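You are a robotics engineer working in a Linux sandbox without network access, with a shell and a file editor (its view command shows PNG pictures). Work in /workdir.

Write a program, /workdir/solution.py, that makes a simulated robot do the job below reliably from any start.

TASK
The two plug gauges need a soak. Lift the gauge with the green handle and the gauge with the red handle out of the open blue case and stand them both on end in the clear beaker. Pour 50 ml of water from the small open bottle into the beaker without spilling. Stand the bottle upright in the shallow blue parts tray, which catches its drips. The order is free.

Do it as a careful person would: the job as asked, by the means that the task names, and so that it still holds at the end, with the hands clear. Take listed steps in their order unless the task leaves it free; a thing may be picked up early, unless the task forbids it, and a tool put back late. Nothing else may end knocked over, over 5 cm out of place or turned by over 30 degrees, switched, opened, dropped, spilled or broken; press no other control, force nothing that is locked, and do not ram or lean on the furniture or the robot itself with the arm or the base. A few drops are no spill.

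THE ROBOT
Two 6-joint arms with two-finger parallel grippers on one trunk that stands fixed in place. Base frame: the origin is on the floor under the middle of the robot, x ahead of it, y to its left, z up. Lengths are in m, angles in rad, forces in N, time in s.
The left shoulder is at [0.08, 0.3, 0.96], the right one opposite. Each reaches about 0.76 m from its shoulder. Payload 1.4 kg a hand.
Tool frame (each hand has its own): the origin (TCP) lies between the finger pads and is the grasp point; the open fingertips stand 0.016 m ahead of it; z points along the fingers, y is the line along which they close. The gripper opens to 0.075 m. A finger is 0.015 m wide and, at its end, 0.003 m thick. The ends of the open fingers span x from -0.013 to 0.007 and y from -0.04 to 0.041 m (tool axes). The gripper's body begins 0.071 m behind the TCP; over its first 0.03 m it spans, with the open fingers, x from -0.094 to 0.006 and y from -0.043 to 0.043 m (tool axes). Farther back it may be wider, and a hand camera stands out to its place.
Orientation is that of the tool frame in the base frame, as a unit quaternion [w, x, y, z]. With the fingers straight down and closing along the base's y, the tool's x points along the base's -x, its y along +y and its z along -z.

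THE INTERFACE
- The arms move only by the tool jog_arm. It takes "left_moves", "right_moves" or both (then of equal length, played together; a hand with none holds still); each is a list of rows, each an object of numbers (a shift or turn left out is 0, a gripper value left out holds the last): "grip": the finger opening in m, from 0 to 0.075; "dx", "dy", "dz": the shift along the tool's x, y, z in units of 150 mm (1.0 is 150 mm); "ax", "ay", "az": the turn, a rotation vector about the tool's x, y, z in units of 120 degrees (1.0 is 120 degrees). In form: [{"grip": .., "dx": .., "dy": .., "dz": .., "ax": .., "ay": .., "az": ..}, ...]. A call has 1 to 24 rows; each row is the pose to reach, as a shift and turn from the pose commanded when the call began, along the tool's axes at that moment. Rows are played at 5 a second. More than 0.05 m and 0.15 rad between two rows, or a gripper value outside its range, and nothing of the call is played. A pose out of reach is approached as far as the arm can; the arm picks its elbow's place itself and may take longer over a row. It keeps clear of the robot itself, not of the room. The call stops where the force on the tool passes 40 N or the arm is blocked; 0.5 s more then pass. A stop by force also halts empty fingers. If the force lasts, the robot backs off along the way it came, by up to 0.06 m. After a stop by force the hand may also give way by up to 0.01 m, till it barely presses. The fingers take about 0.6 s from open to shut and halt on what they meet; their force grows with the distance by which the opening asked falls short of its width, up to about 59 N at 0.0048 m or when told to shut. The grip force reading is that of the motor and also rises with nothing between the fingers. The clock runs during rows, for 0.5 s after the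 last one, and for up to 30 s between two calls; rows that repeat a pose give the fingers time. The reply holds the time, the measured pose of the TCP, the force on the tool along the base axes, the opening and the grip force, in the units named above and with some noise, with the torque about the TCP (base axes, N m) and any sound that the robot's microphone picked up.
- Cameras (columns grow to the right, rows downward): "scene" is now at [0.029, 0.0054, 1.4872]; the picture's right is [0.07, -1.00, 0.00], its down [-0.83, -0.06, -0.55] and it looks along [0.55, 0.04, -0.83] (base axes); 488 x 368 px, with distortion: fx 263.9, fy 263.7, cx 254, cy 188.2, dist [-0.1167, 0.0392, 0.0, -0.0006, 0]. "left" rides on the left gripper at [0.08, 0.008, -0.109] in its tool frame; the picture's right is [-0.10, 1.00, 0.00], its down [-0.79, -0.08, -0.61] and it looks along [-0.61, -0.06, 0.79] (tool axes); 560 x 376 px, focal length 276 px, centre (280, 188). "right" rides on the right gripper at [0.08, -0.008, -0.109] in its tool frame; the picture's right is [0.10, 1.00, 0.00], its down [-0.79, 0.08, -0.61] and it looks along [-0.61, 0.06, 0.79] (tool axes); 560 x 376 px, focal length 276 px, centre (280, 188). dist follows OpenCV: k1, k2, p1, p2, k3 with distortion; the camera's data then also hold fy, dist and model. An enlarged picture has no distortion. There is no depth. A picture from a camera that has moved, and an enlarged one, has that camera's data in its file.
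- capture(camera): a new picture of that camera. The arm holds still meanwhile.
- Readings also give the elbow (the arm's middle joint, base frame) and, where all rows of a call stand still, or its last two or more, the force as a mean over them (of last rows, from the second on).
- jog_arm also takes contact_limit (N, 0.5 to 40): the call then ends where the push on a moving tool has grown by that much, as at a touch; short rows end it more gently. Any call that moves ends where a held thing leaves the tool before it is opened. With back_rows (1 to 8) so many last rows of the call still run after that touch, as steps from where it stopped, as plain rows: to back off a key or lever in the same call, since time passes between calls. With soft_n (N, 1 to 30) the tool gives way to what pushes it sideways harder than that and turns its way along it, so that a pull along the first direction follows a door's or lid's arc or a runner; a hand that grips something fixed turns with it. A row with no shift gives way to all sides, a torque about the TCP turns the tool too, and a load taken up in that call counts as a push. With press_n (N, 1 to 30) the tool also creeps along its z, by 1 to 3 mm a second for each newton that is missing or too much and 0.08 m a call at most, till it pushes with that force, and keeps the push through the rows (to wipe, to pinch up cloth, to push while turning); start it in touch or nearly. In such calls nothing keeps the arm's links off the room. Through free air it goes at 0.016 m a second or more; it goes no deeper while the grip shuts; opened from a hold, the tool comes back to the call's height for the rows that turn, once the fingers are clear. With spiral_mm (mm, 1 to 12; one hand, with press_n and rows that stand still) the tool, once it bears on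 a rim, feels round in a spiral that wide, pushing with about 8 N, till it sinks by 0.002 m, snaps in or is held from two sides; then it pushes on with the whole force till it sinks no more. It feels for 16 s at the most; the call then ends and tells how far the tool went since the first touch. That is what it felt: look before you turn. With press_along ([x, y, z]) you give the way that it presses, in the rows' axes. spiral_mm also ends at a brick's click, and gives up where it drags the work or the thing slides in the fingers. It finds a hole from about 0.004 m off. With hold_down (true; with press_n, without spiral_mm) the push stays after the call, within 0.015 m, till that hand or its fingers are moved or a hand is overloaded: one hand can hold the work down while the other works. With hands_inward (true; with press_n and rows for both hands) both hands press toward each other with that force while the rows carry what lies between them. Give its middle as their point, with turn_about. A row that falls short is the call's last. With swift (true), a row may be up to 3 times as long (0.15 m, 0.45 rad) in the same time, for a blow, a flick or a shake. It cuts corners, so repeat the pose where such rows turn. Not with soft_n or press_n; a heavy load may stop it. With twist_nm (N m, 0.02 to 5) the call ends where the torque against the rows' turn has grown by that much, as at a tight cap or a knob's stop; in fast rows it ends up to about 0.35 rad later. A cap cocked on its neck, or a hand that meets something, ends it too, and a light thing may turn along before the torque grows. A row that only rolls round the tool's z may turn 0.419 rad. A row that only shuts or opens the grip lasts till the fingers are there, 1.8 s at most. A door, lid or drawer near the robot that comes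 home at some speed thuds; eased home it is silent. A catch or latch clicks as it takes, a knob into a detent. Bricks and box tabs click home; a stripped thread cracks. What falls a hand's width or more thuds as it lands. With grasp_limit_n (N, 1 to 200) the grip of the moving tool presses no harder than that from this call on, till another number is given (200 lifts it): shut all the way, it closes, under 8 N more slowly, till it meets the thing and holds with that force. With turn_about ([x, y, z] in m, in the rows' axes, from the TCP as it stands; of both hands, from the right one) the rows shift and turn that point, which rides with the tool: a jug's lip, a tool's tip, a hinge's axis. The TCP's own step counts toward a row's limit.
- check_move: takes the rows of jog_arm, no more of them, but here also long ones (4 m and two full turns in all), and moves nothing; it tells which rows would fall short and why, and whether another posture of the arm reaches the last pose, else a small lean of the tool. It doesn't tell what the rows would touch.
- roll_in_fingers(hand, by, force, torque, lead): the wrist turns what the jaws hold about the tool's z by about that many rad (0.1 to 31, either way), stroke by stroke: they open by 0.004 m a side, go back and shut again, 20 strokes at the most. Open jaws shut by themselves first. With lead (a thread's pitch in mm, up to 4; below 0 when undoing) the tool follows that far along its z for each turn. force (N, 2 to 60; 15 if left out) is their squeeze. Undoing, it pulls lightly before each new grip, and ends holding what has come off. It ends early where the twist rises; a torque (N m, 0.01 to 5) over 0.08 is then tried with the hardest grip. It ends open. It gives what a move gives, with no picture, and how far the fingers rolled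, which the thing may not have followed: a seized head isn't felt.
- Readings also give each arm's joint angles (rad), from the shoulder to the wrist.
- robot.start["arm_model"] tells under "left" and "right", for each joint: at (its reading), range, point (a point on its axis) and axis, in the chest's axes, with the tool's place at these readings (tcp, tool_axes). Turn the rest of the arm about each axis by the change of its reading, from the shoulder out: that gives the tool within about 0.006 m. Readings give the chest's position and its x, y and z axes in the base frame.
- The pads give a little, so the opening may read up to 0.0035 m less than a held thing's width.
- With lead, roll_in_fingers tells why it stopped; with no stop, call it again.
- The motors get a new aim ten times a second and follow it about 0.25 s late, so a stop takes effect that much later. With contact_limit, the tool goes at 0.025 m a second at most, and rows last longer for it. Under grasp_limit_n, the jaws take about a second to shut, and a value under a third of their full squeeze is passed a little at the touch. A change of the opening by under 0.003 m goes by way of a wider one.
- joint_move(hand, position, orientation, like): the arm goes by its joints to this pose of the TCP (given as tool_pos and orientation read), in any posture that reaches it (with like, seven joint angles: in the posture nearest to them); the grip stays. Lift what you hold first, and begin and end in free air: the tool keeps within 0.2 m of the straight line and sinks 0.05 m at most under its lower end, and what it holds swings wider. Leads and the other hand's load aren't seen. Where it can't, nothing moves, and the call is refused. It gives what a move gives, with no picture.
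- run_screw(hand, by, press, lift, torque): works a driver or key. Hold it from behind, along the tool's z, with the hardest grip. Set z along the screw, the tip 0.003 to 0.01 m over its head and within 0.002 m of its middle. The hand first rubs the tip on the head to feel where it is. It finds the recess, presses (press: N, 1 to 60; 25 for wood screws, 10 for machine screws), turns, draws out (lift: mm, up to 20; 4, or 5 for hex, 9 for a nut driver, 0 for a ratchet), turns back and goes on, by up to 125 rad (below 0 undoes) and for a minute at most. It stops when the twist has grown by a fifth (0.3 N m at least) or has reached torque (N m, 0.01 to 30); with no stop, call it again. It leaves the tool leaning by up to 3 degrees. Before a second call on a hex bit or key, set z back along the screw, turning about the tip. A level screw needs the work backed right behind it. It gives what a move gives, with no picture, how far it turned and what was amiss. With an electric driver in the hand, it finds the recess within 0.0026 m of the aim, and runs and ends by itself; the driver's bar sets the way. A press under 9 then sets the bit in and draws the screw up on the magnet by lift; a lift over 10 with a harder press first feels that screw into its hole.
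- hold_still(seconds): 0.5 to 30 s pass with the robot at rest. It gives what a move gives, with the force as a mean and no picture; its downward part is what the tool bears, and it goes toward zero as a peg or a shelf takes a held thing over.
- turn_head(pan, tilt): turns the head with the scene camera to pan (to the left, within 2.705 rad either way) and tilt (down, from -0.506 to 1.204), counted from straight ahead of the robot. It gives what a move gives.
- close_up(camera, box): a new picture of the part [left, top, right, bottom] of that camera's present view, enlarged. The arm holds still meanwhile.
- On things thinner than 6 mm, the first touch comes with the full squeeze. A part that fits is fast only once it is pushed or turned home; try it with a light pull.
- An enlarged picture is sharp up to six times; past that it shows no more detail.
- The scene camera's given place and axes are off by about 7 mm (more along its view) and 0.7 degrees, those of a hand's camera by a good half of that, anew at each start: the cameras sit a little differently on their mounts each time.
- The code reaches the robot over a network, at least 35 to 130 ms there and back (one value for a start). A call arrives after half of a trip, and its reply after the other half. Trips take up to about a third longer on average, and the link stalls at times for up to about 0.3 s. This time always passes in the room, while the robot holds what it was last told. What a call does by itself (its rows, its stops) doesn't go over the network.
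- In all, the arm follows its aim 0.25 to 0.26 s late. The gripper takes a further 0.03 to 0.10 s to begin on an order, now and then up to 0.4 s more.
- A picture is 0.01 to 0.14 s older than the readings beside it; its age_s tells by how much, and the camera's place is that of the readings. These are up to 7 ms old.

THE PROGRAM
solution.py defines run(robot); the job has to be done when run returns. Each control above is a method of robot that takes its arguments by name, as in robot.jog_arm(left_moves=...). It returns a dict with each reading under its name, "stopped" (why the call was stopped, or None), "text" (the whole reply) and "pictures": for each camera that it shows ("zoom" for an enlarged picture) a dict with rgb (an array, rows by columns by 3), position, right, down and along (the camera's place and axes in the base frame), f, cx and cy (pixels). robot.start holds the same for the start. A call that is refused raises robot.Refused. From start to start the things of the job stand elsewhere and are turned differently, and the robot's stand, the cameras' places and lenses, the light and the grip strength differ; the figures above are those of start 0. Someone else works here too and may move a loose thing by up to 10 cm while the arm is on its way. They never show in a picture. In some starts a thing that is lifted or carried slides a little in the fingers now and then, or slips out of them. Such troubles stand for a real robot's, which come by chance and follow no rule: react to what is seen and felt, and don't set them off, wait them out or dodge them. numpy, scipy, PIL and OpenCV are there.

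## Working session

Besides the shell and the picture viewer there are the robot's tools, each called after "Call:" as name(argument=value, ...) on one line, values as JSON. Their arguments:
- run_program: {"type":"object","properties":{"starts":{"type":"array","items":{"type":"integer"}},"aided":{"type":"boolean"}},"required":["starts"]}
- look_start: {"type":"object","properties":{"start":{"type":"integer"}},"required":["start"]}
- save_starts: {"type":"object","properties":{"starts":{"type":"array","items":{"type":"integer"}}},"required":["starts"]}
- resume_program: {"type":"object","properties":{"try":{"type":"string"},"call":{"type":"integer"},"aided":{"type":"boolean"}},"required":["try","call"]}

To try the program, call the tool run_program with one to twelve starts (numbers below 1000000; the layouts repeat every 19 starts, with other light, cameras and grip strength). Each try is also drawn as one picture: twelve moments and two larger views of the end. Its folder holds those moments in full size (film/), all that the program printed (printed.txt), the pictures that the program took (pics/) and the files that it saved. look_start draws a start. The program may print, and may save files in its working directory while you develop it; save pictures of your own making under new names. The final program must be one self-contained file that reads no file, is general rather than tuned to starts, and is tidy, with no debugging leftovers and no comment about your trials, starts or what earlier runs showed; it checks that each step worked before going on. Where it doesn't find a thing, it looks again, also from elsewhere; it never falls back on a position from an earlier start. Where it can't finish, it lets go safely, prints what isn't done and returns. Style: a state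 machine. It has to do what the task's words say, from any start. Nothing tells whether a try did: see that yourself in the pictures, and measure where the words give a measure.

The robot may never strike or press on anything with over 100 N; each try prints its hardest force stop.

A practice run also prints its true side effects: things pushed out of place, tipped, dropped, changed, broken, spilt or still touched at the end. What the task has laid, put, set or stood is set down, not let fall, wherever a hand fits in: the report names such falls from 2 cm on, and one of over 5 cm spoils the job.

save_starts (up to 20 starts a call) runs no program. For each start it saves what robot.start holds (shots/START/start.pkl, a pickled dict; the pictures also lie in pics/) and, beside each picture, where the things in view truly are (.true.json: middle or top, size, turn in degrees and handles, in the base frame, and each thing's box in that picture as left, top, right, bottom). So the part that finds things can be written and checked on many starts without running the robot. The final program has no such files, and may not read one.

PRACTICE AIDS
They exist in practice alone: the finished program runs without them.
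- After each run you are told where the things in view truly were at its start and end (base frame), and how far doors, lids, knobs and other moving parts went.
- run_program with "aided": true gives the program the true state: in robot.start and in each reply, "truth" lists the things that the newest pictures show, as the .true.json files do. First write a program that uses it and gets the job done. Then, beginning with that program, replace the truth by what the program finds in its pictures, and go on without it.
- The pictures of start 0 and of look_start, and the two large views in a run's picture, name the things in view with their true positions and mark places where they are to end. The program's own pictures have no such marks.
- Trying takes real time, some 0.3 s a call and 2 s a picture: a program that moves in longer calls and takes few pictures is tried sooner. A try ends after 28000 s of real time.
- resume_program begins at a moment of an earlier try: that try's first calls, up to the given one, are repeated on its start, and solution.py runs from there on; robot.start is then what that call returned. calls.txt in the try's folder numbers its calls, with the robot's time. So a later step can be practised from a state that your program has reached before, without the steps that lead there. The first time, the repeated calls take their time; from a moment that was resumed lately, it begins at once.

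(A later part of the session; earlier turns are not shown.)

View /workdir/view/m0.png

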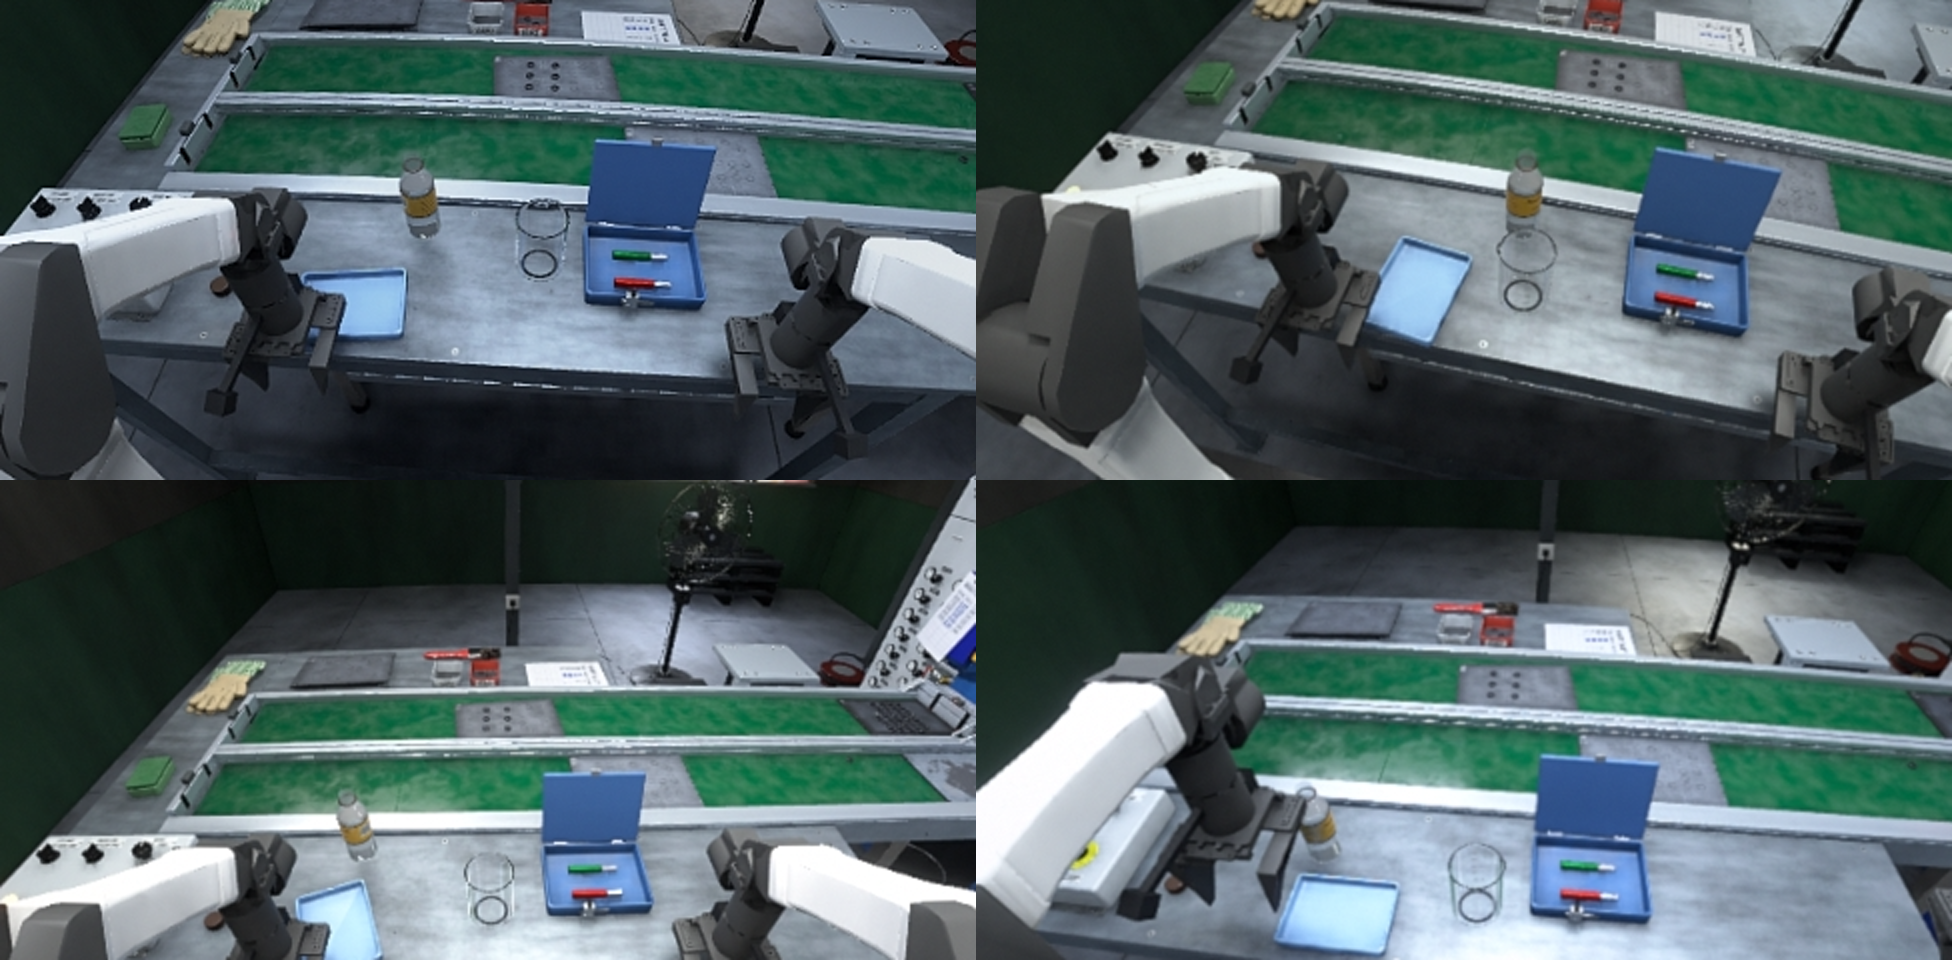

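View /workdir/view/m2.png

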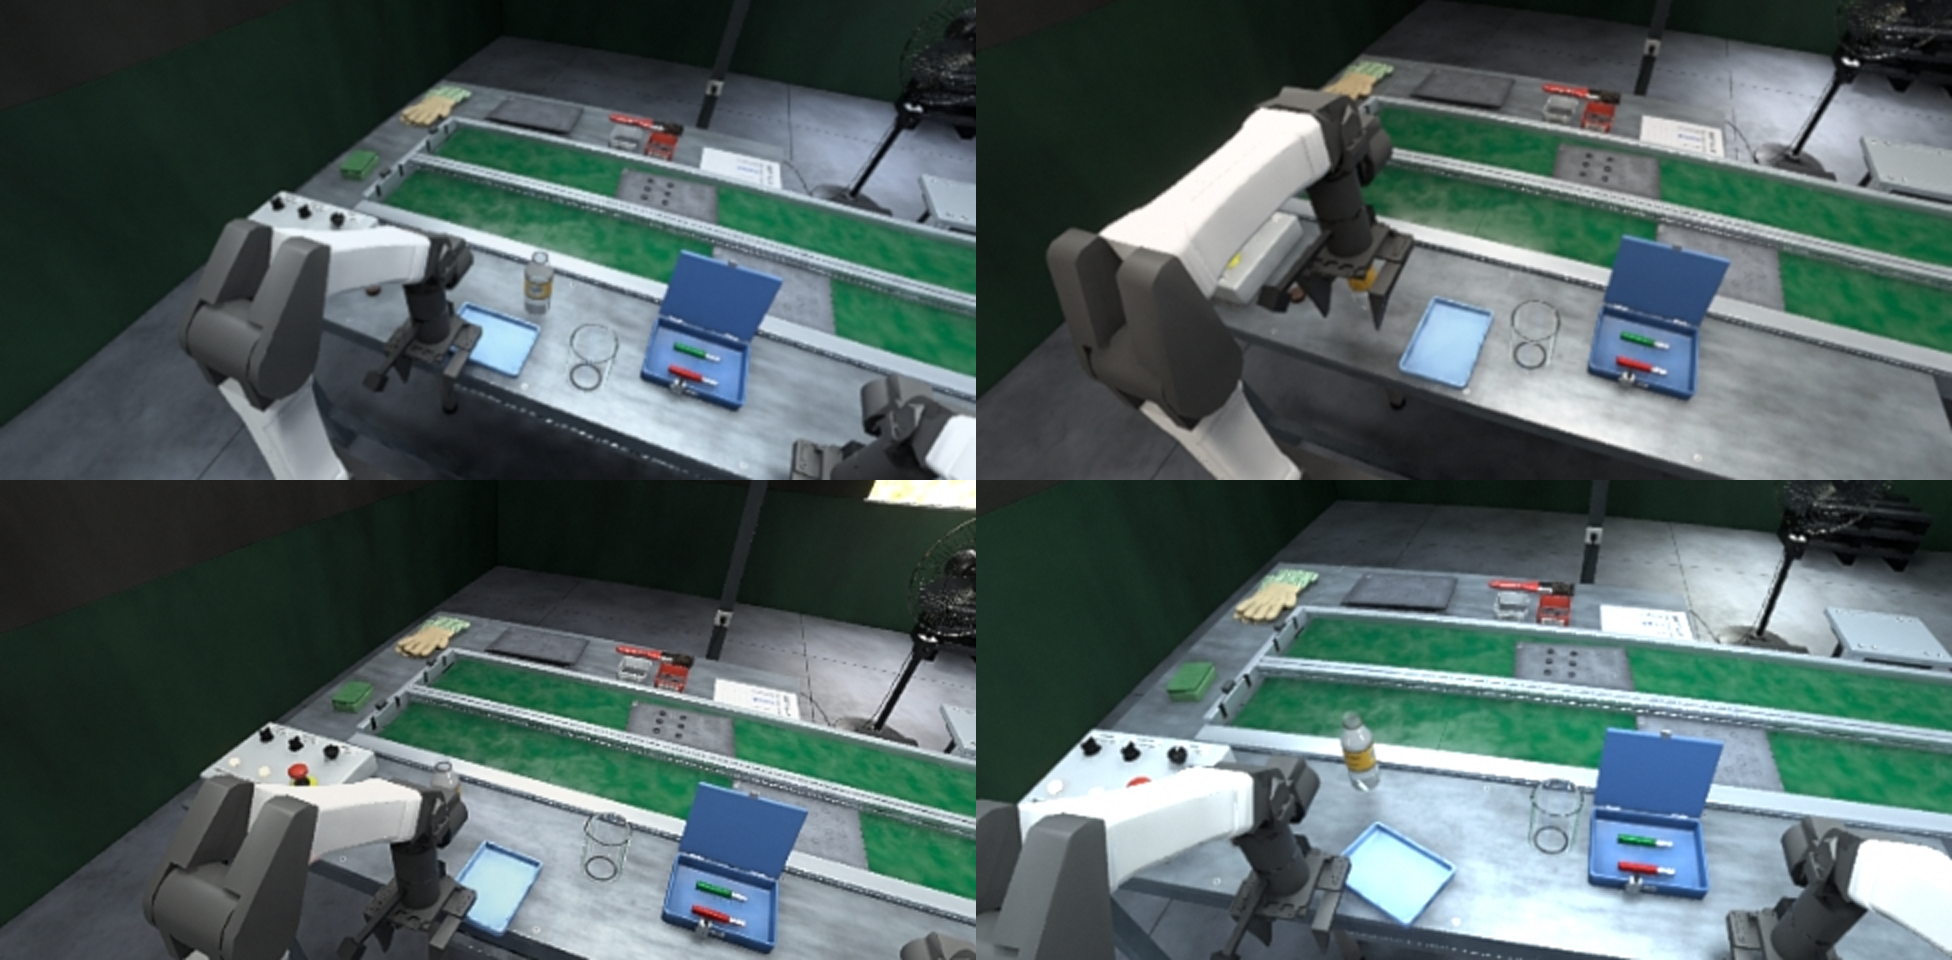

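```bash
mkdir -p /workdir/src; cd /workdir; cat > src/base0.py <<'E'
import math, time, pickle
import numpy as np, cv2
from scipy.spatial.transform import Rotation as Rot
from scipy.optimize import least_squares

def unit(v):
    v=np.asarray(v,float); return v/np.linalg.norm(v)
def rotv(v): return Rot.from_rotvec(v).as_matrix()
def logr(R): return Rot.from_matrix(R).as_rotvec()
def q2R(q): return Rot.from_quat([q[1],q[2],q[3],q[0]]).as_matrix()
def R2q(R):
    x,y,z,w=Rot.from_matrix(R).as_quat(); return [float(w),float(x),float(y),float(z)]
def tool_R(az,pitch,roll=0):
    """fingers heading az, pitched down, degrees; camera below"""
    az,pitch,roll=np.radians([az,pitch,roll])
    z=np.array([math.cos(az)*math.cos(pitch),math.sin(az)*math.cos(pitch),-math.sin(pitch)])
    y=np.array([-math.sin(az),math.cos(az),0]); x=np.cross(y,z)
    return np.c_[x,y,z]@rotv([0,0,roll])

class Kin:
    def __init__(s,model,chest):
        k=[0,1,3,4,5,6]
        s.at=np.array(model['at'])[k]; s.ax=np.array([unit(a) for a in np.array(model['axis'])[k]])
        s.pt=np.array(model['point'])[k]+chest; s.lo,s.hi=np.array(model['range'])[k].T
        s.tcp=np.array(model['tcp'])+chest
        u,_,v=np.linalg.svd(np.array(model['tool_axes']).T); s.R0=u@v
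    def chain(s,q):
        R=np.eye(3); t=np.zeros(3); A=[];P=[]
        for a,p,d in zip(s.ax,s.pt,q-s.at):
            A.append(R@a);P.append(R@p+t)
            r=cv2.Rodrigues(a*d)[0]; t=t+R@(p-r@p); R=R@r
        return R@s.tcp+t,R@s.R0,np.array(A),np.array(P)
    def ik(s,p,R,q=None):
        q=s.at.copy() if q is None else np.array(q,float)
        for i in range(80):
            pp,RR,A,P=s.chain(q)
            e=np.r_[p-pp,0.2*cv2.Rodrigues(R@RR.T)[0].ravel()]
            if np.linalg.norm(e)<2e-4: break
            J=np.r_[np.cross(A,pp-P).T,0.2*A.T]
            d=J.T@np.linalg.solve(J@J.T+1e-4*np.eye(6),e)
            q=np.clip(q+d*min(1,0.4/max(1e-9,abs(d).max())),s.lo,s.hi)
        return q,float(np.linalg.norm(e))

class Bot:
    def __init__(s,robot):
        s.r=robot; s.last=robot.start; s.n=0
    def pose(s,h):
        return np.array(s.last[h+'_tool_pos']),q2R(s.last[h+'_orientation'])
    def call(s,name,**k):
        t=time.time()
        r=getattr(s.r,name)(**k)
        if 'left_tool_pos' in r: s.last=r
        print(name,'t',r.get('t'),'stopped',r.get('stopped'),'pics',list(r.get('pictures',{})),'real %.1f'%(time.time()-t))
        return r
    def move(s,h,p,R=None,grip=None,step=0.035,astep=0.12,**k):
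        p0,R0=s.pose(h)
        if R is None: R=R0
        d=R0.T@(np.array(p)-p0); w=logr(R0.T@R)
        n=max(1,math.ceil(np.linalg.norm(d)/step),math.ceil(np.linalg.norm(w)/astep))
        if n>24:
            s.move(h,p0+R0@d*0.5,R0@rotv(w*0.5),grip,step,astep,**k); return s.move(h,p,R,grip,step,astep,**k)
        rows=[]
        for i in range(1,n+1):
            a=d*i/n/0.15; b=w*i/n/math.radians(120)
            row=dict(zip(('dx','dy','dz','ax','ay','az'),map(float,np.r_[a,b])))
            if grip is not None: row['grip']=grip
            rows.append(row)
        r=s.call('jog_arm',**{h+'_moves':rows},**k)
        p1,R1=s.pose(h)
        print('   ',h,'err mm',np.round((p1-p)*1000,1),'deg',np.round(np.degrees(logr(R1@R.T)),1),'F',r[h+'_force'],'q',r[h+'_joint angles'],'gap',r[h+'_finger_gap'])
        return r
    def save(s,name,r):
        pickle.dump(r,open(name+'.pkl','wb'))
        for c,p in r.get('pictures',{}).items(): cv2.imwrite(f'{name}_{c}.png',p['rgb'][...,::-1])
    def shot(s,name,cam,box=None):
        r=s.call('capture',camera=cam) if box is None else s.call('close_up',camera=cam,box=[int(b) for b in box])
        s.save(name,r); return r
def project(pic,P):
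    d=np.asarray(P,float)-pic['position']
    x=d@pic['right']/(d@pic['along']); y=d@pic['down']/(d@pic['along'])
    if 'dist' in pic:
        k1,k2,p1,p2,k3=pic['dist']; r2=x*x+y*y; g=1+k1*r2+k2*r2*r2+k3*r2**3
        x,y=x*g+2*p1*x*y+p2*(r2+2*x*x),y*g+p1*(r2+2*y*y)+2*p2*x*y
    return np.stack([pic['cx']+pic['f']*x,pic['cy']+pic.get('fy',pic['f'])*y],-1)
E
cat src/base0.py > solution.py; cat >> solution.py <<'E'
def run(robot):
    b=Bot(robot)
    print(robot.start.keys()); print(robot.start.get('truth'))
    T={t['name']:t for t in (robot.start['truth'] if isinstance(robot.start['truth'],list) else robot.start['truth']['things'])}
    pic=robot.start['pictures']['scene']
    for n,k in (('bot','small water bottle'),('beak','sample beaker'),('case','blue gauge case')):
        u,v=project(pic,T[k]['centre'])
        r=b.shot('z_'+n,'scene',[u-40,v-32,u+40,v+32])
    print(r['text']); print({k:v for k,v in r['pictures']['zoom'].items() if k!='rgb'},r['pictures']['zoom']['rgb'].shape)
    r=b.move('right',[0.28,-0.3,1.05]); print(r['text'])
    r=b.move('left',[0.28,0.3,1.05])
    b.move('left',[0.40,0.22,1.03],tool_R(-15,30))
    b.shot('l1','left')
    b.move('right',[0.40,-0.12,1.03],tool_R(40,30))
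    b.shot('r1','right')
    b.shot('s1','scene')
    b.move('right',[0.46,-0.06,1.0],tool_R(40,30))
    b.shot('r2','right')
    b.move('left',[0.50,0.195,0.97],tool_R(-15,30))
    b.shot('l2','left')
    b.shot('s2','scene')
E
```

```text
(no output)
```

Call:
run_program(starts=[0], aided=true)

```text
start 0: the program ran to its end; ended at 13 s after 15 calls; force stops 0; side effects: none; picture: runs/002_start0/film.png
truly, at the start (base frame, m): green plug gauge middle [0.541, -0.15, 0.89], turned 180.0 degrees; sample beaker middle [0.528, -0.005, 0.927], turned 151.0 degrees; red plug gauge middle [0.491, -0.15, 0.89], turned 180.0 degrees; small water bottle middle [0.583, 0.173, 0.95], turned 91.0 degrees; parts tray top [0.429, 0.25, 0.884], turned 97.0 degrees; blue parts tray middle [0.429, 0.25, 0.889], turned 97.0 degrees; water bottle cap middle [0.45, 0.45, 0.887], turned -180.0 degrees; gauge case catch middle [0.449, -0.128, 0.905], slid to 0.022 (shut 0.0, open 0.022); blue gauge case middle [0.519, -0.15, 0.894], turned -180.0 degrees; gauge case lid middle [0.606, -0.151, 0.971], turned to 105.0 degrees (shut 0.0, open 105.0); belt speed dial middle [0.545, 0.59, 0.946], turned to 0.0 degrees (shut -90.0, open 90.0)
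truly, at the end (base frame, m): green plug gauge middle [0.541, -0.15, 0.89], turned 180.0 degrees; sample beaker middle [0.528, -0.005, 0.927], turned 151.0 degrees; red plug gauge middle [0.491, -0.15, 0.89], turned 180.0 degrees; small water bottle middle [0.583, 0.173, 0.95], turned 91.0 degrees; parts tray top [0.429, 0.25, 0.884], turned 97.0 degrees; gauge case catch middle [0.449, -0.128, 0.905], slid to 0.022 (shut 0.0, open 0.022); blue parts tray middle [0.429, 0.25, 0.889], turned 97.0 degrees; blue gauge case middle [0.519, -0.15, 0.894], turned -180.0 degrees; gauge case lid middle [0.606, -0.151, 0.971], turned to 105.0 degrees (shut 0.0, open 105.0); water bottle cap middle [0.45, 0.45, 0.887], turned -180.0 degrees; empty graphite tray middle [0.768, -0.27, 0.883], turned -180.0 degrees; belt emergency stop middle [0.455, 0.59, 0.961], slid to 0.0 (shut 0.0, open 0.008); belt speed dial middle [0.545, 0.59, 0.946], turned to 0.0 degrees (shut -90.0, open 90.0)
truly, parts that move: gauge case catch slides from 0 (shut) to 22 (open) mm: 22 at the start, 22 to 22 on the way, 22 at the end; gauge case lid turns from 0 (shut) to 105 (open) degrees: 105 at the start, 105 to 105 on the way, 105 at the end; belt speed dial turns from -90 (shut) to 90 (open) degrees: 0 at the start, 0 to 0 on the way, 0 at the end; belt emergency stop slides from 0 (shut) to 8 (open) mm: 0 at the start, 0 to 0 on the way, 0 at the end
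[-0.83  , -0.0601, -0.5545]), 'along': array([ 0.553 ,  0.04  , -0.8322]), 'f': 1498.3, 'cx': -132.7, 'cy': 327.1, 'age_s': 0.041} (372, 488, 3)
jog_arm t 2.1 stopped None pics [] real 2.5
    right err mm [  2.    1.2 -17.5] deg [-0.   0.5  0. ] F [-0.3, 1.0, -3.0] q [0.002, -0.005, 0.0, 1.621, 1.525, 1.566, -0.007] gap 0.0749
t: 2.1
left_tool_pos: [0.3074, 0.3, 0.8857]
left_orientation: [0.003, 0.005, 1.0, 0.003]
left_force: [0.5, 0.2, 0.3]
left_moment: [0.03, -0.03, 0.03]
left_finger_gap: 0.0752
left_grip_force: 0.0
left_joint angles: [0.005, 0.136, 0.0, 2.061, 0.935, 1.576, -0.005]
left_elbow: [0.1146, 0.2992, 1.2228]
right_tool_pos: [0.282, -0.2988, 1.0325]
right_orientation: [0.0, -0.004, 1.0, 0.003]
right_force: [-0.3, 1.0, -3.0]
right_moment: [0.01, -0.05, -0.01]
right_finger_gap: 0.0749
right_grip_force: 0.0
right_joint angles: [0.002, -0.005, 0.0, 1.621, 1.525, 1.566, -0.007]
right_elbow: [0.0765, -0.2983, 1.2231]
right hand out of reach, approached as far as the arm can: row 5 (row 5: joint 4 at its end (1 is at the shoulder); short by 0.014 m and 0.0 rad)
right joints allow a turn about the tool's z of: [1.396, -1.396]
chest position: [0.0001, 0.0002, 0.9602]
chest axes: [[1.0, 0.0, 0.0], [0.0, 1.0, 0.0], [0.0, 0.0, 1.0]]
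head pan, tilt: [0.072, 0.983]
jog_arm t 3.8 stopped None pics [] real 1.7
    left err mm [  2.6   0.5 -17.8] deg [-0.1  0.8  0. ] F [-0.2, -0.6, -2.1] q [0.003, 0.002, 0.0, 1.616, 1.529, 1.576, -0.007] gap 0.0752
jog_arm t 6.4 stopped None pics [] real 2.5
    left err mm [0.4 0.7 4.4] deg [-0.1 -0.4  0.4] F [4.8, -0.4, 3.6] q [0.215, -0.429, 0.0, 2.274, 0.243, 1.536, -0.021] gap 0.0752
capture t None stopped None pics ['left'] real 2.2
jog_arm t 9.4 stopped None pics [] real 3.9
    right err mm [ 0.3 -3.5  9.4] deg [ 0.1 -0.8 -0.6] F [-1.4, -0.9, 0.7] q [0.386, -0.274, 0.0, 2.154, 0.223, 1.312, -0.159] gap 0.0749
capture t None stopped None pics ['right'] real 1.8
capture t None stopped None pics ['scene'] real 1.7
jog_arm t 10.9 stopped None pics [] real 1.7
    right err mm [-4.7  0.7 -4.9] deg [-0.5  0.2  0.7] F [-4.9, -4.5, 0.0] q [0.489, 0.066, 0.0, 2.018, 0.03, 1.381, -0.119] gap 0.0749
capture t None stopped None pics ['right'] real 1.3
jog_arm t 12.5 stopped None pics [] real 2.0
    left err mm [-4.  -0.1  1.1] deg [-0.1 -0.6 -0.1] F [-5.5, 1.4, -1.0] q [0.227, 0.03, 0.0, 2.171, -0.115, 1.539, -0.021] gap 0.0752
capture t None stopped None pics ['left'] real 1.3
capture t None stopped None pics ['scene'] real 1.3
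```

```bash
cd /workdir; ls runs/002_start0 runs/002_start0/*/; cat runs/002_start0/calls.txt | cut -c1-200; head -c 1500 runs/002_start0/printed.txt
cat > tools/mont.py <<'E'
import sys,cv2,numpy as np
# mont.py out cols scale files...
out,cols,sc=sys.argv[1],int(sys.argv[2]),float(sys.argv[3])
ims=[cv2.imread(f) for f in sys.argv[4:]]
ims=[cv2.resize(a,None,fx=sc,fy=sc,interpolation=cv2.INTER_CUBIC if sc>1 else cv2.INTER_AREA) for a in ims]
H=max(a.shape[0] for a in ims);W=max(a.shape[1] for a in ims)
rows=-(-len(ims)//cols); M=np.zeros((rows*H,cols*W,3),np.uint8)
for i,(a,f) in enumerate(zip(ims,sys.argv[4:])):
    a=a.copy(); cv2.putText(a,'/'.join(f.split('/')[1:])[-40:-4],(3,12),0,0.4,(0,255,255),1)
    M[i//cols*H:i//cols*H+a.shape[0],i%cols*W:i%cols*W+a.shape[1]]=a
cv2.imwrite(out,M)
E
d=runs/002_start0; F=$(find $d -name 'z_bot_zoom.png' | xargs dirname); python3 tools/mont.py view/a.png 3 1 $F/z_*png $F/l1*png $F/r1*png $F/s1*png $F/l2*png $F/r2*png $F/s2*png
```

```text
runs/002_start0:
calls.txt
film
film.png
l1.pkl
l1_left.png
l2.pkl
l2_left.png
pics
printed.txt
r1.pkl
r1_right.png
r2.pkl
r2_right.png
s1.pkl
s1_scene.png
s2.pkl
s2_scene.png
solution.py
z_beak.pkl
z_beak_zoom.png
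z_bot.pkl
z_bot_zoom.png
z_case.pkl
z_case_zoom.png

runs/002_start0/film/:
00_0s.png
01_0s.png
02_6s.png
03_6s.png
04_6s.png
05_10s.png
06_10s.png
07_13s.png
08_13s.png
09_13s.png
10_13s.png
11_13s.png

runs/002_start0/pics/:
000_left.json
000_left.png
000_right.json
000_right.png
000_scene.json
000_scene.png
001_zoom.json
001_zoom.png
002_zoom.json
002_zoom.png
003_zoom.json
003_zoom.png
008_left.json
008_left.png
010_right.json
010_right.png
011_scene.json
011_scene.png
013_right.json
013_right.png
015_left.json
015_left.png
016_scene.json
016_scene.png
1 0.1 s close_up
2 0.3 s close_up
3 0.5 s close_up
4 2.1 s jog_arm
5 3.8 s jog_arm
6 6.4 s jog_arm
7 6.5 s capture
8 9.4 s jog_arm
9 9.5 s capture
10 9.7 s capture
11 10.9 s jog_arm
12 11.0 s capture
13 12.5 s jog_arm
14 12.6 s capture
15 12.8 s capture
dict_keys(['stopped', 'text', 't', 'left_tool_pos', 'left_orientation', 'left_force', 'left_moment', 'left_finger_gap', 'left_grip_force', 'left_joint angles', 'left_elbow', 'right_tool_pos', 'right_orientation', 'right_force', 'right_moment', 'right_finger_gap', 'right_grip_force', 'right_joint angles', 'right_elbow', 'chest position', 'chest axes', 'head pan, tilt', 'truth', 'pictures', 'arm_model'])
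[{'name': 'green plug gauge', 'centre': [0.541, -0.15, 0.89], 'size': [0.013, 0.08, 0.015], 'yaw': 180.0, 'tilt': 30, 'foot_top_z': [0.881, 0.9]}, {'name': 'sample beaker', 'centre': [0.528, -0.005, 0.927], 'size': [0.075, 0.071, 0.095], 'yaw': 151.0, 'tilt': 0, 'foot_top_z': [0.88, 0.975]}, {'name': 'red plug gauge', 'centre': [0.491, -0.15, 0.89], 'size': [0.013, 0.08, 0.015], 'yaw': 180.0, 'tilt': 30, 'foot_top_z': [0.881, 0.9]}, {'name': 'small water bottle', 'centre': [0.583, 0.173, 0.95], 'size': [0.049, 0.049, 0.14], 'yaw': 91.0, 'tilt': 0, 'foot_top_z': [0.88, 1.02]}, {'name': 'parts tray', 'top': [0.429, 0.25, 0.884], 'size': [0.142, 0.102], 'yaw': 97.0}, {'name': 'blue parts tray', 'centre': [0.429, 0.25, 0.889], 'size': [0.15, 0.11, 0.018], 'yaw': 97.0, 'tilt': 0, 'foot_top_z': [0.88, 0.898]}, {'name': 'water bottle cap', 'centre': [0.45, 0.45, 0.887], 'size': [0.029, 0.029, 0.014], 'yaw': -180.0, 'tilt': 0, 'foot_top_z': [0.88, 0.894]}, {'name': 'gauge case catch', 'centre': [0.449, -0.128, 0.905], 'handles': [[0.45, -0.128, 0.923]], 'moves': 'slides', 'axis': [0.0,
```

View /workdir/view/a.png

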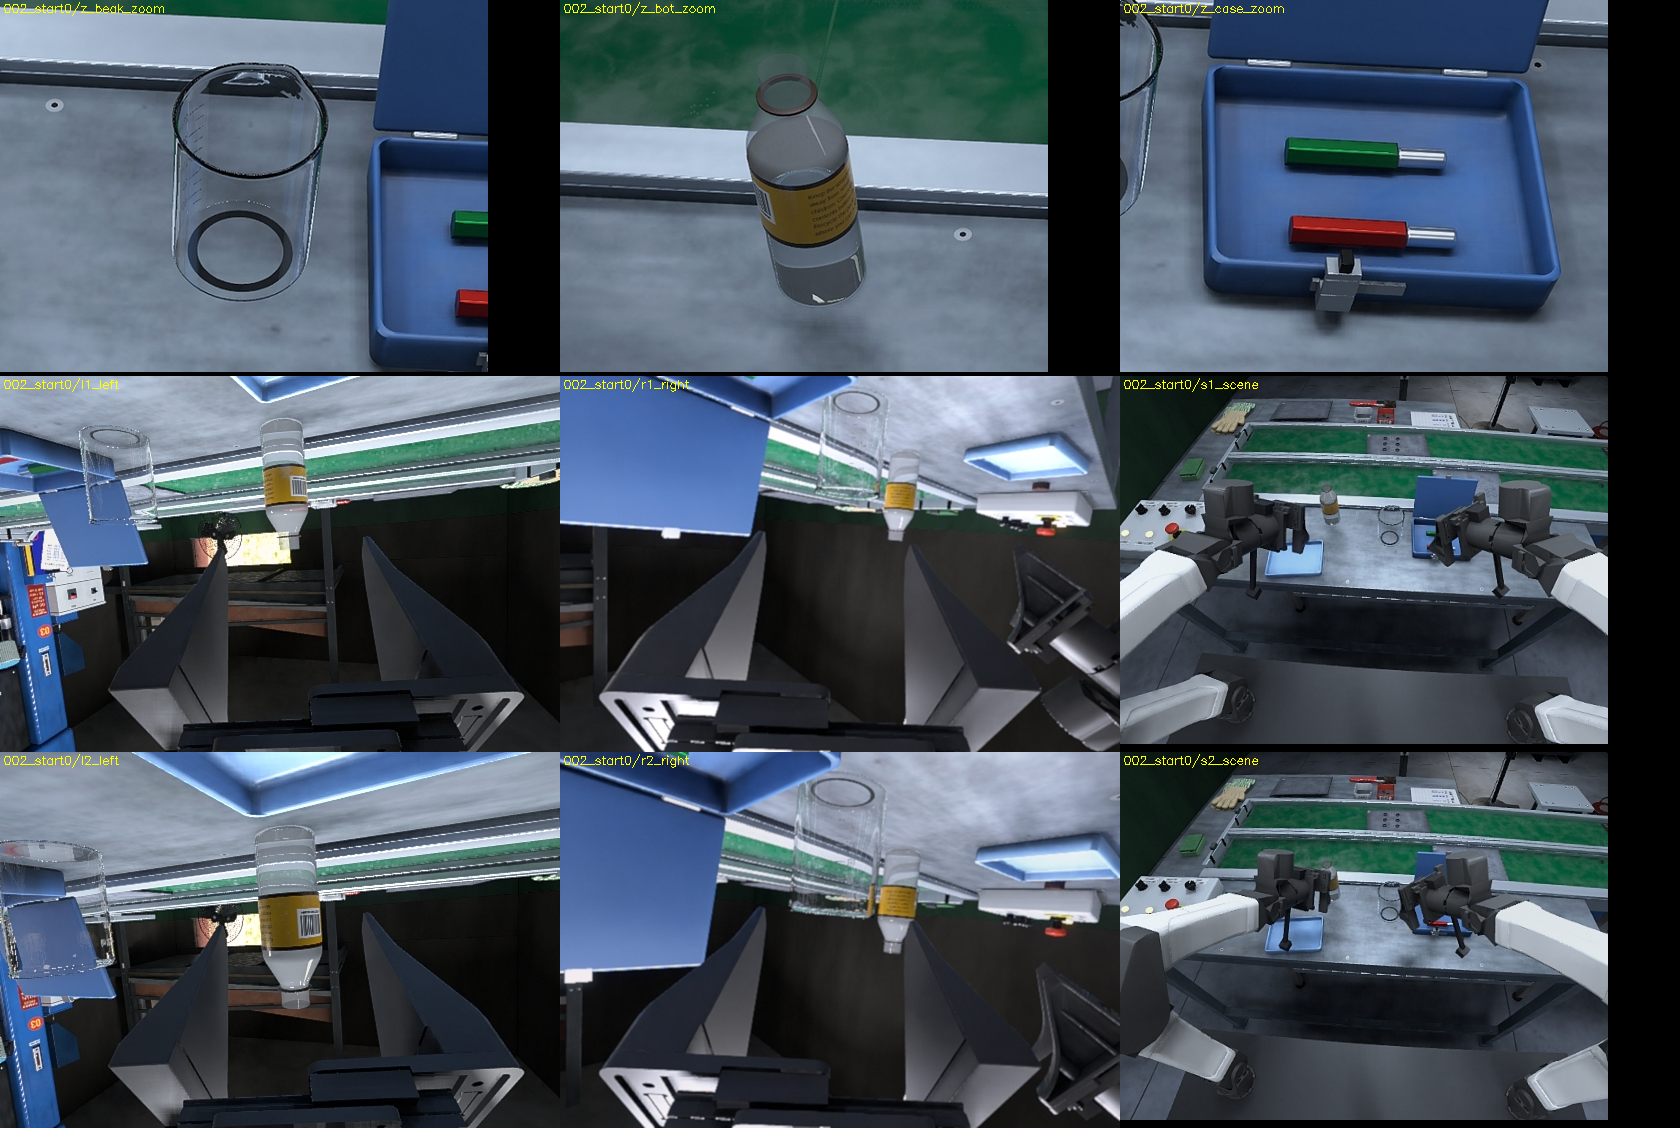

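View /workdir/runs/002_start0/film.png

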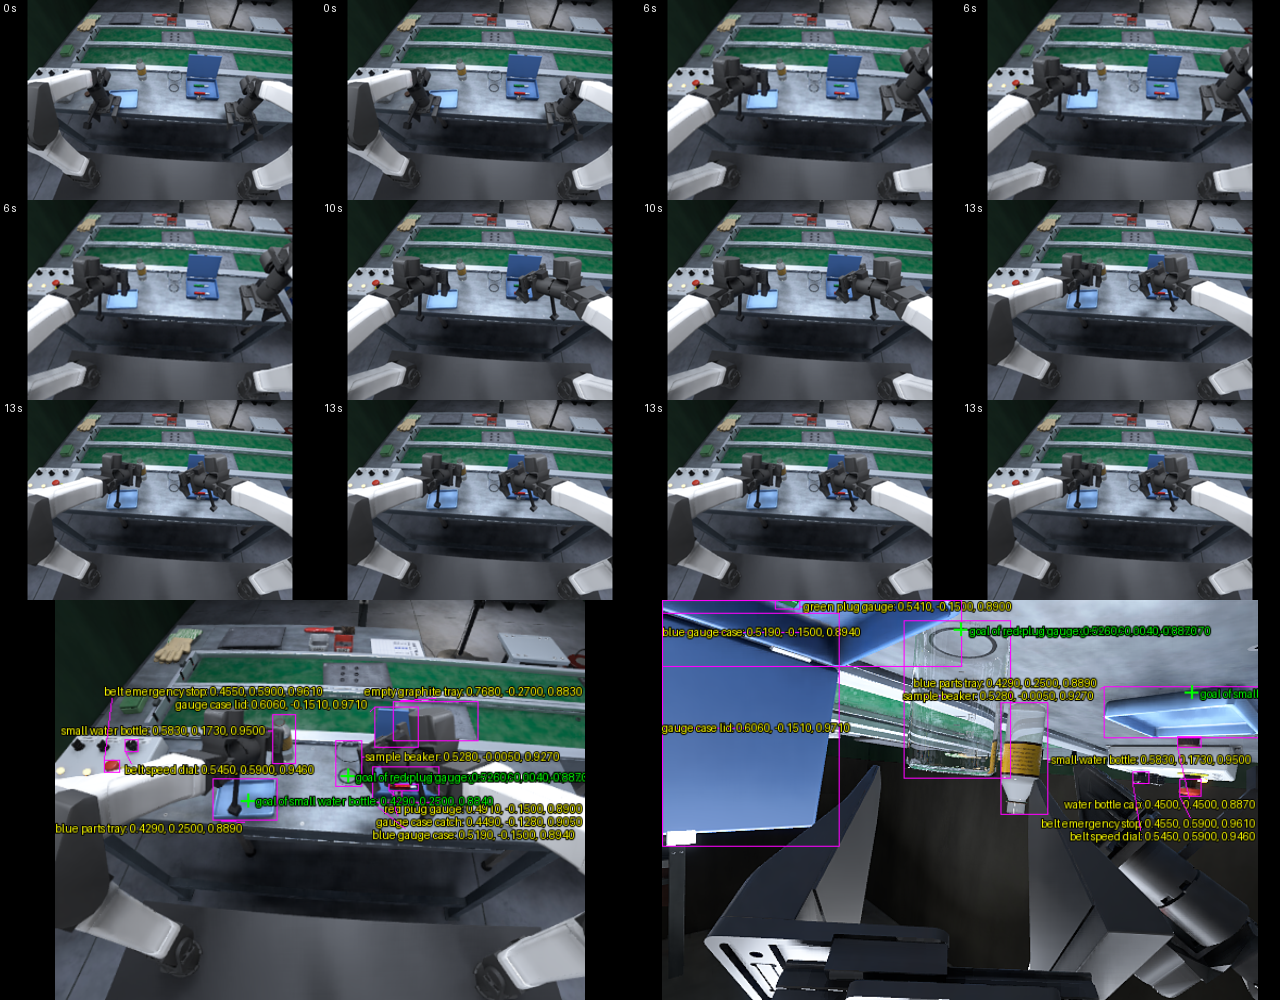

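```bash
cd /workdir; cat src/base0.py > solution.py; cat >> solution.py <<'E'
def run(robot):
    b=Bot(robot)
    T={t['name']:t for t in robot.start['truth']}
    pic=robot.start['pictures']['scene']
    b.move('right',[0.28,-0.3,1.02]); b.move('left',[0.28,0.3,1.02])
    P=np.array([0.36,0.0,1.16]); ray=unit(P-pic['position'])
    z=unit(np.array([0.3,1,0])-ray*(ray@np.array([0.3,1,0])))
    b.move('right',[0.36,-0.1,1.12],tool_R(60,10))
    for n,y in (('side',-ray),('top',np.cross(z,ray))):
        x=np.cross(y,z); R=np.c_[x,y,z]
        print(n,R)
        b.move('right',P,R,grip=0.014); b.move('right',P,R)
        u,v=project(pic,P-0.07*z)
        b.shot(n,'scene',[u-90,v-70,u+90,v+70])
    b.shot('fing','right')
    b.move('right',[0.36,-0.1,1.12],tool_R(60,10),grip=0.075)
    b.move('left',[0.40,0.22,1.03],tool_R(-15,30))
    b.move('left',[0.50,0.195,0.99],tool_R(-15,25))
    r=b.shot('l2','left'); 
    b.shot('bot','left',[170,60,410,290])
    b.move('right',[0.46,-0.06,1.0],tool_R(40,30))
    b.shot('beak','right',[200,0,380,180])
E
```

```text
(no output)
```

Call:
run_program(starts=[0], aided=true)

```text
start 0: the program ran to its end; ended at 23 s after 17 calls; force stops 0; side effects: none; picture: runs/003_start0/film.png
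truly, at the start (base frame, m): green plug gauge middle [0.541, -0.15, 0.89], turned 180.0 degrees; sample beaker middle [0.528, -0.005, 0.927], turned 151.0 degrees; red plug gauge middle [0.491, -0.15, 0.89], turned 180.0 degrees; small water bottle middle [0.583, 0.173, 0.95], turned 91.0 degrees; parts tray top [0.429, 0.25, 0.884], turned 97.0 degrees; blue parts tray middle [0.429, 0.25, 0.889], turned 97.0 degrees; water bottle cap middle [0.45, 0.45, 0.887], turned -180.0 degrees; gauge case catch middle [0.449, -0.128, 0.905], slid to 0.022 (shut 0.0, open 0.022); blue gauge case middle [0.519, -0.15, 0.894], turned -180.0 degrees; gauge case lid middle [0.606, -0.151, 0.971], turned to 105.0 degrees (shut 0.0, open 105.0); belt speed dial middle [0.545, 0.59, 0.946], turned to 0.0 degrees (shut -90.0, open 90.0)
truly, at the end (base frame, m): sample beaker middle [0.545, 0.078, 0.927], turned 151.0 degrees; red plug gauge middle [0.491, -0.15, 0.89], turned 180.0 degrees; small water bottle middle [0.583, 0.173, 0.95], turned 91.0 degrees; parts tray top [0.429, 0.25, 0.884], turned 97.0 degrees; gauge case catch middle [0.449, -0.128, 0.905], slid to 0.022 (shut 0.0, open 0.022); blue parts tray middle [0.429, 0.25, 0.889], turned 97.0 degrees; blue gauge case middle [0.519, -0.15, 0.894], turned -180.0 degrees; gauge case lid middle [0.606, -0.151, 0.971], turned to 105.0 degrees (shut 0.0, open 105.0); water bottle cap middle [0.45, 0.45, 0.887], turned -180.0 degrees; empty graphite tray middle [0.768, -0.27, 0.883], turned -180.0 degrees; belt emergency stop middle [0.455, 0.59, 0.961], slid to 0.0 (shut 0.0, open 0.008); belt speed dial middle [0.545, 0.59, 0.946], turned to 0.0 degrees (shut -90.0, open 90.0)
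truly, parts that move: gauge case catch slides from 0 (shut) to 22 (open) mm: 22 at the start, 22 to 22 on the way, 22 at the end; gauge case lid turns from 0 (shut) to 105 (open) degrees: 105 at the start, 105 to 105 on the way, 105 at the end; belt speed dial turns from -90 (shut) to 90 (open) degrees: 0 at the start, 0 to 0 on the way, 0 at the end; belt emergency stop slides from 0 (shut) to 8 (open) mm: 0 at the start, 0 to 0 on the way, 0 at the end
   right err mm [ 0.4  1.  -4.7] deg [-0.   0.8  0. ] F [-0.8, 1.4, -2.7] q [0.002, -0.017, 0.0, 1.703, 1.461, 1.566, -0.007] gap 0.0749
jog_arm t 2.9 stopped None pics [] real 2.1
    left err mm [-0.2  0.4 -3.5] deg [-0.1  0.7  0. ] F [-0.9, -0.6, -2.6] q [0.003, -0.019, 0.0, 1.7, 1.466, 1.576, -0.007] gap 0.0752
jog_arm t 6.5 stopped None pics [] real 4.6
    right err mm [-1.8 -2.5  9.2] deg [-0.1 -1.1 -0.3] F [-0.2, -1.4, 1.5] q [0.281, -0.457, 0.0, 2.19, 0.063, 0.827, -0.171] gap 0.0749
side [[-0.6862521  -0.71112942  0.15281688]
 [ 0.20587563  0.01160151  0.97850939]
 [-0.69761972  0.7029654   0.13844266]]
jog_arm t 8.7 stopped None pics [] real 2.7
    right err mm [-0.9 -0.5 -3. ] deg [ 0.2  0.4 -0.3] F [-6.5, -1.7, -1.2] q [0.398, -0.009, 0.0, 2.135, -0.815, 0.572, 1.016] gap 0.0136
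jog_arm t 9.5 stopped None pics [] real 1.0
    right err mm [-0.1  0.6 -0.8] deg [0.2 0.2 0.1] F [-5.4, -4.0, -2.7] q [0.4, 0.0, 0.0, 2.122, -0.817, 0.569, 1.018] gap 0.0136
close_up t None stopped None pics ['zoom'] real 1.6
top [[ 0.71112942 -0.6862521   0.15281688]
 [-0.01160151  0.20587563  0.97850939]
 [-0.7029654  -0.69761972  0.13844266]]
jog_arm t 13.1 stopped None pics [] real 3.3
    right err mm [ 2.   2.1 -1.3] deg [-0.6  0.1  0.4] F [4.0, 0.7, 0.6] q [0.515, -0.201, 0.0, 2.274, -0.71, 0.672, -0.618] gap 0.0136
jog_arm t 13.9 stopped None pics [] real 1.4
    right err mm [ 0.8 -0.   0. ] deg [-0.1 -0.1 -0.1] F [3.6, 3.5, 1.1] q [0.515, -0.211, 0.0, 2.288, -0.726, 0.682, -0.613] gap 0.0136
close_up t None stopped None pics ['zoom'] real 1.2
capture t None stopped None pics ['right'] real 1.1
jog_arm t 16.5 stopped None pics [] real 2.8
    right err mm [-2.9  1.8 -4.4] deg [ 0.  -0.   0.7] F [-2.3, 0.9, -3.5] q [0.288, -0.447, 0.0, 2.227, 0.03, 0.815, -0.168] gap 0.0747
jog_arm t 18.9 stopped None pics [] real 2.4
    left err mm [-0.1  0.7  3. ] deg [-0.1  0.2  0.5] F [1.3, 1.2, 1.1] q [0.216, -0.424, 0.0, 2.271, 0.251, 1.538, -0.017] gap 0.0752
jog_arm t 20.4 stopped None pics [] real 2.1
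    left err mm [-2.7  0.8  2.6] deg [ 0.1 -0.6 -0.1] F [-1.8, 0.9, 1.6] q [0.222, -0.023, 0.0, 2.204, -0.183, 1.534, -0.023] gap 0.0752
capture t None stopped None pics ['left'] real 1.7
close_up t None stopped None pics ['zoom'] real 1.9
jog_arm t 22.3 stopped None pics [] real 2.1
    right err mm [-0.1 -3.2  5.9] deg [ 0.1 -0.6 -0.4] F [-0.8, -1.4, -0.2] q [0.48, 0.056, 0.0, 1.997, 0.042, 1.388, -0.11] gap 0.0747
close_up t None stopped None pics ['zoom'] real 1.4
```

```bash
cd /workdir; cat > tools/grid.py <<'E'
import pickle,cv2,numpy as np,sys
sys.path.insert(0,'src'); from base0 import *
d='runs/003_start0/'
poses={'side':([0.3599,0.0006,1.1592],np.array([[-0.6862521,-0.71112942,0.15281688],[0.20587563,0.01160151,0.97850939],[-0.69761972,0.7029654,0.13844266]])),
'top':([0.3608,0,1.16],np.array([[0.71112942,-0.6862521,0.15281688],[-0.01160151,0.20587563,0.97850939],[-0.7029654,-0.69761972,0.13844266]]))}
out=[]
for n,(p,R) in poses.items():
    pic=pickle.load(open(d+n+'.pkl','rb'))['pictures']['zoom']
    im=cv2.resize((255*(pic['rgb'][...,::-1]/255.)**0.6).astype(np.uint8),None,fx=2,fy=2,interpolation=cv2.INTER_CUBIC)
    ax=0 if n=='side' else 1
    for a in np.arange(-0.1,0.101,0.02):
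        for z in np.arange(-0.2,0.021,0.02):
            v=np.zeros(3);v[ax]=a;v[2]=z
            u=project(pic,p+R@v)*2
            cv2.circle(im,tuple(int(x) for x in u),4 if abs(a)+abs(z)<1e-6 else 2,(0,0,255),-1)
    out.append(im)
cv2.imwrite('view/a.png',np.hstack(out))
E
python3 tools/grid.py;  F=runs/003_start0; python3 tools/mont.py view/b.png 3 1.2 $F/bot*png $F/beak*png $F/fing*png
```

```text
(no output)
```

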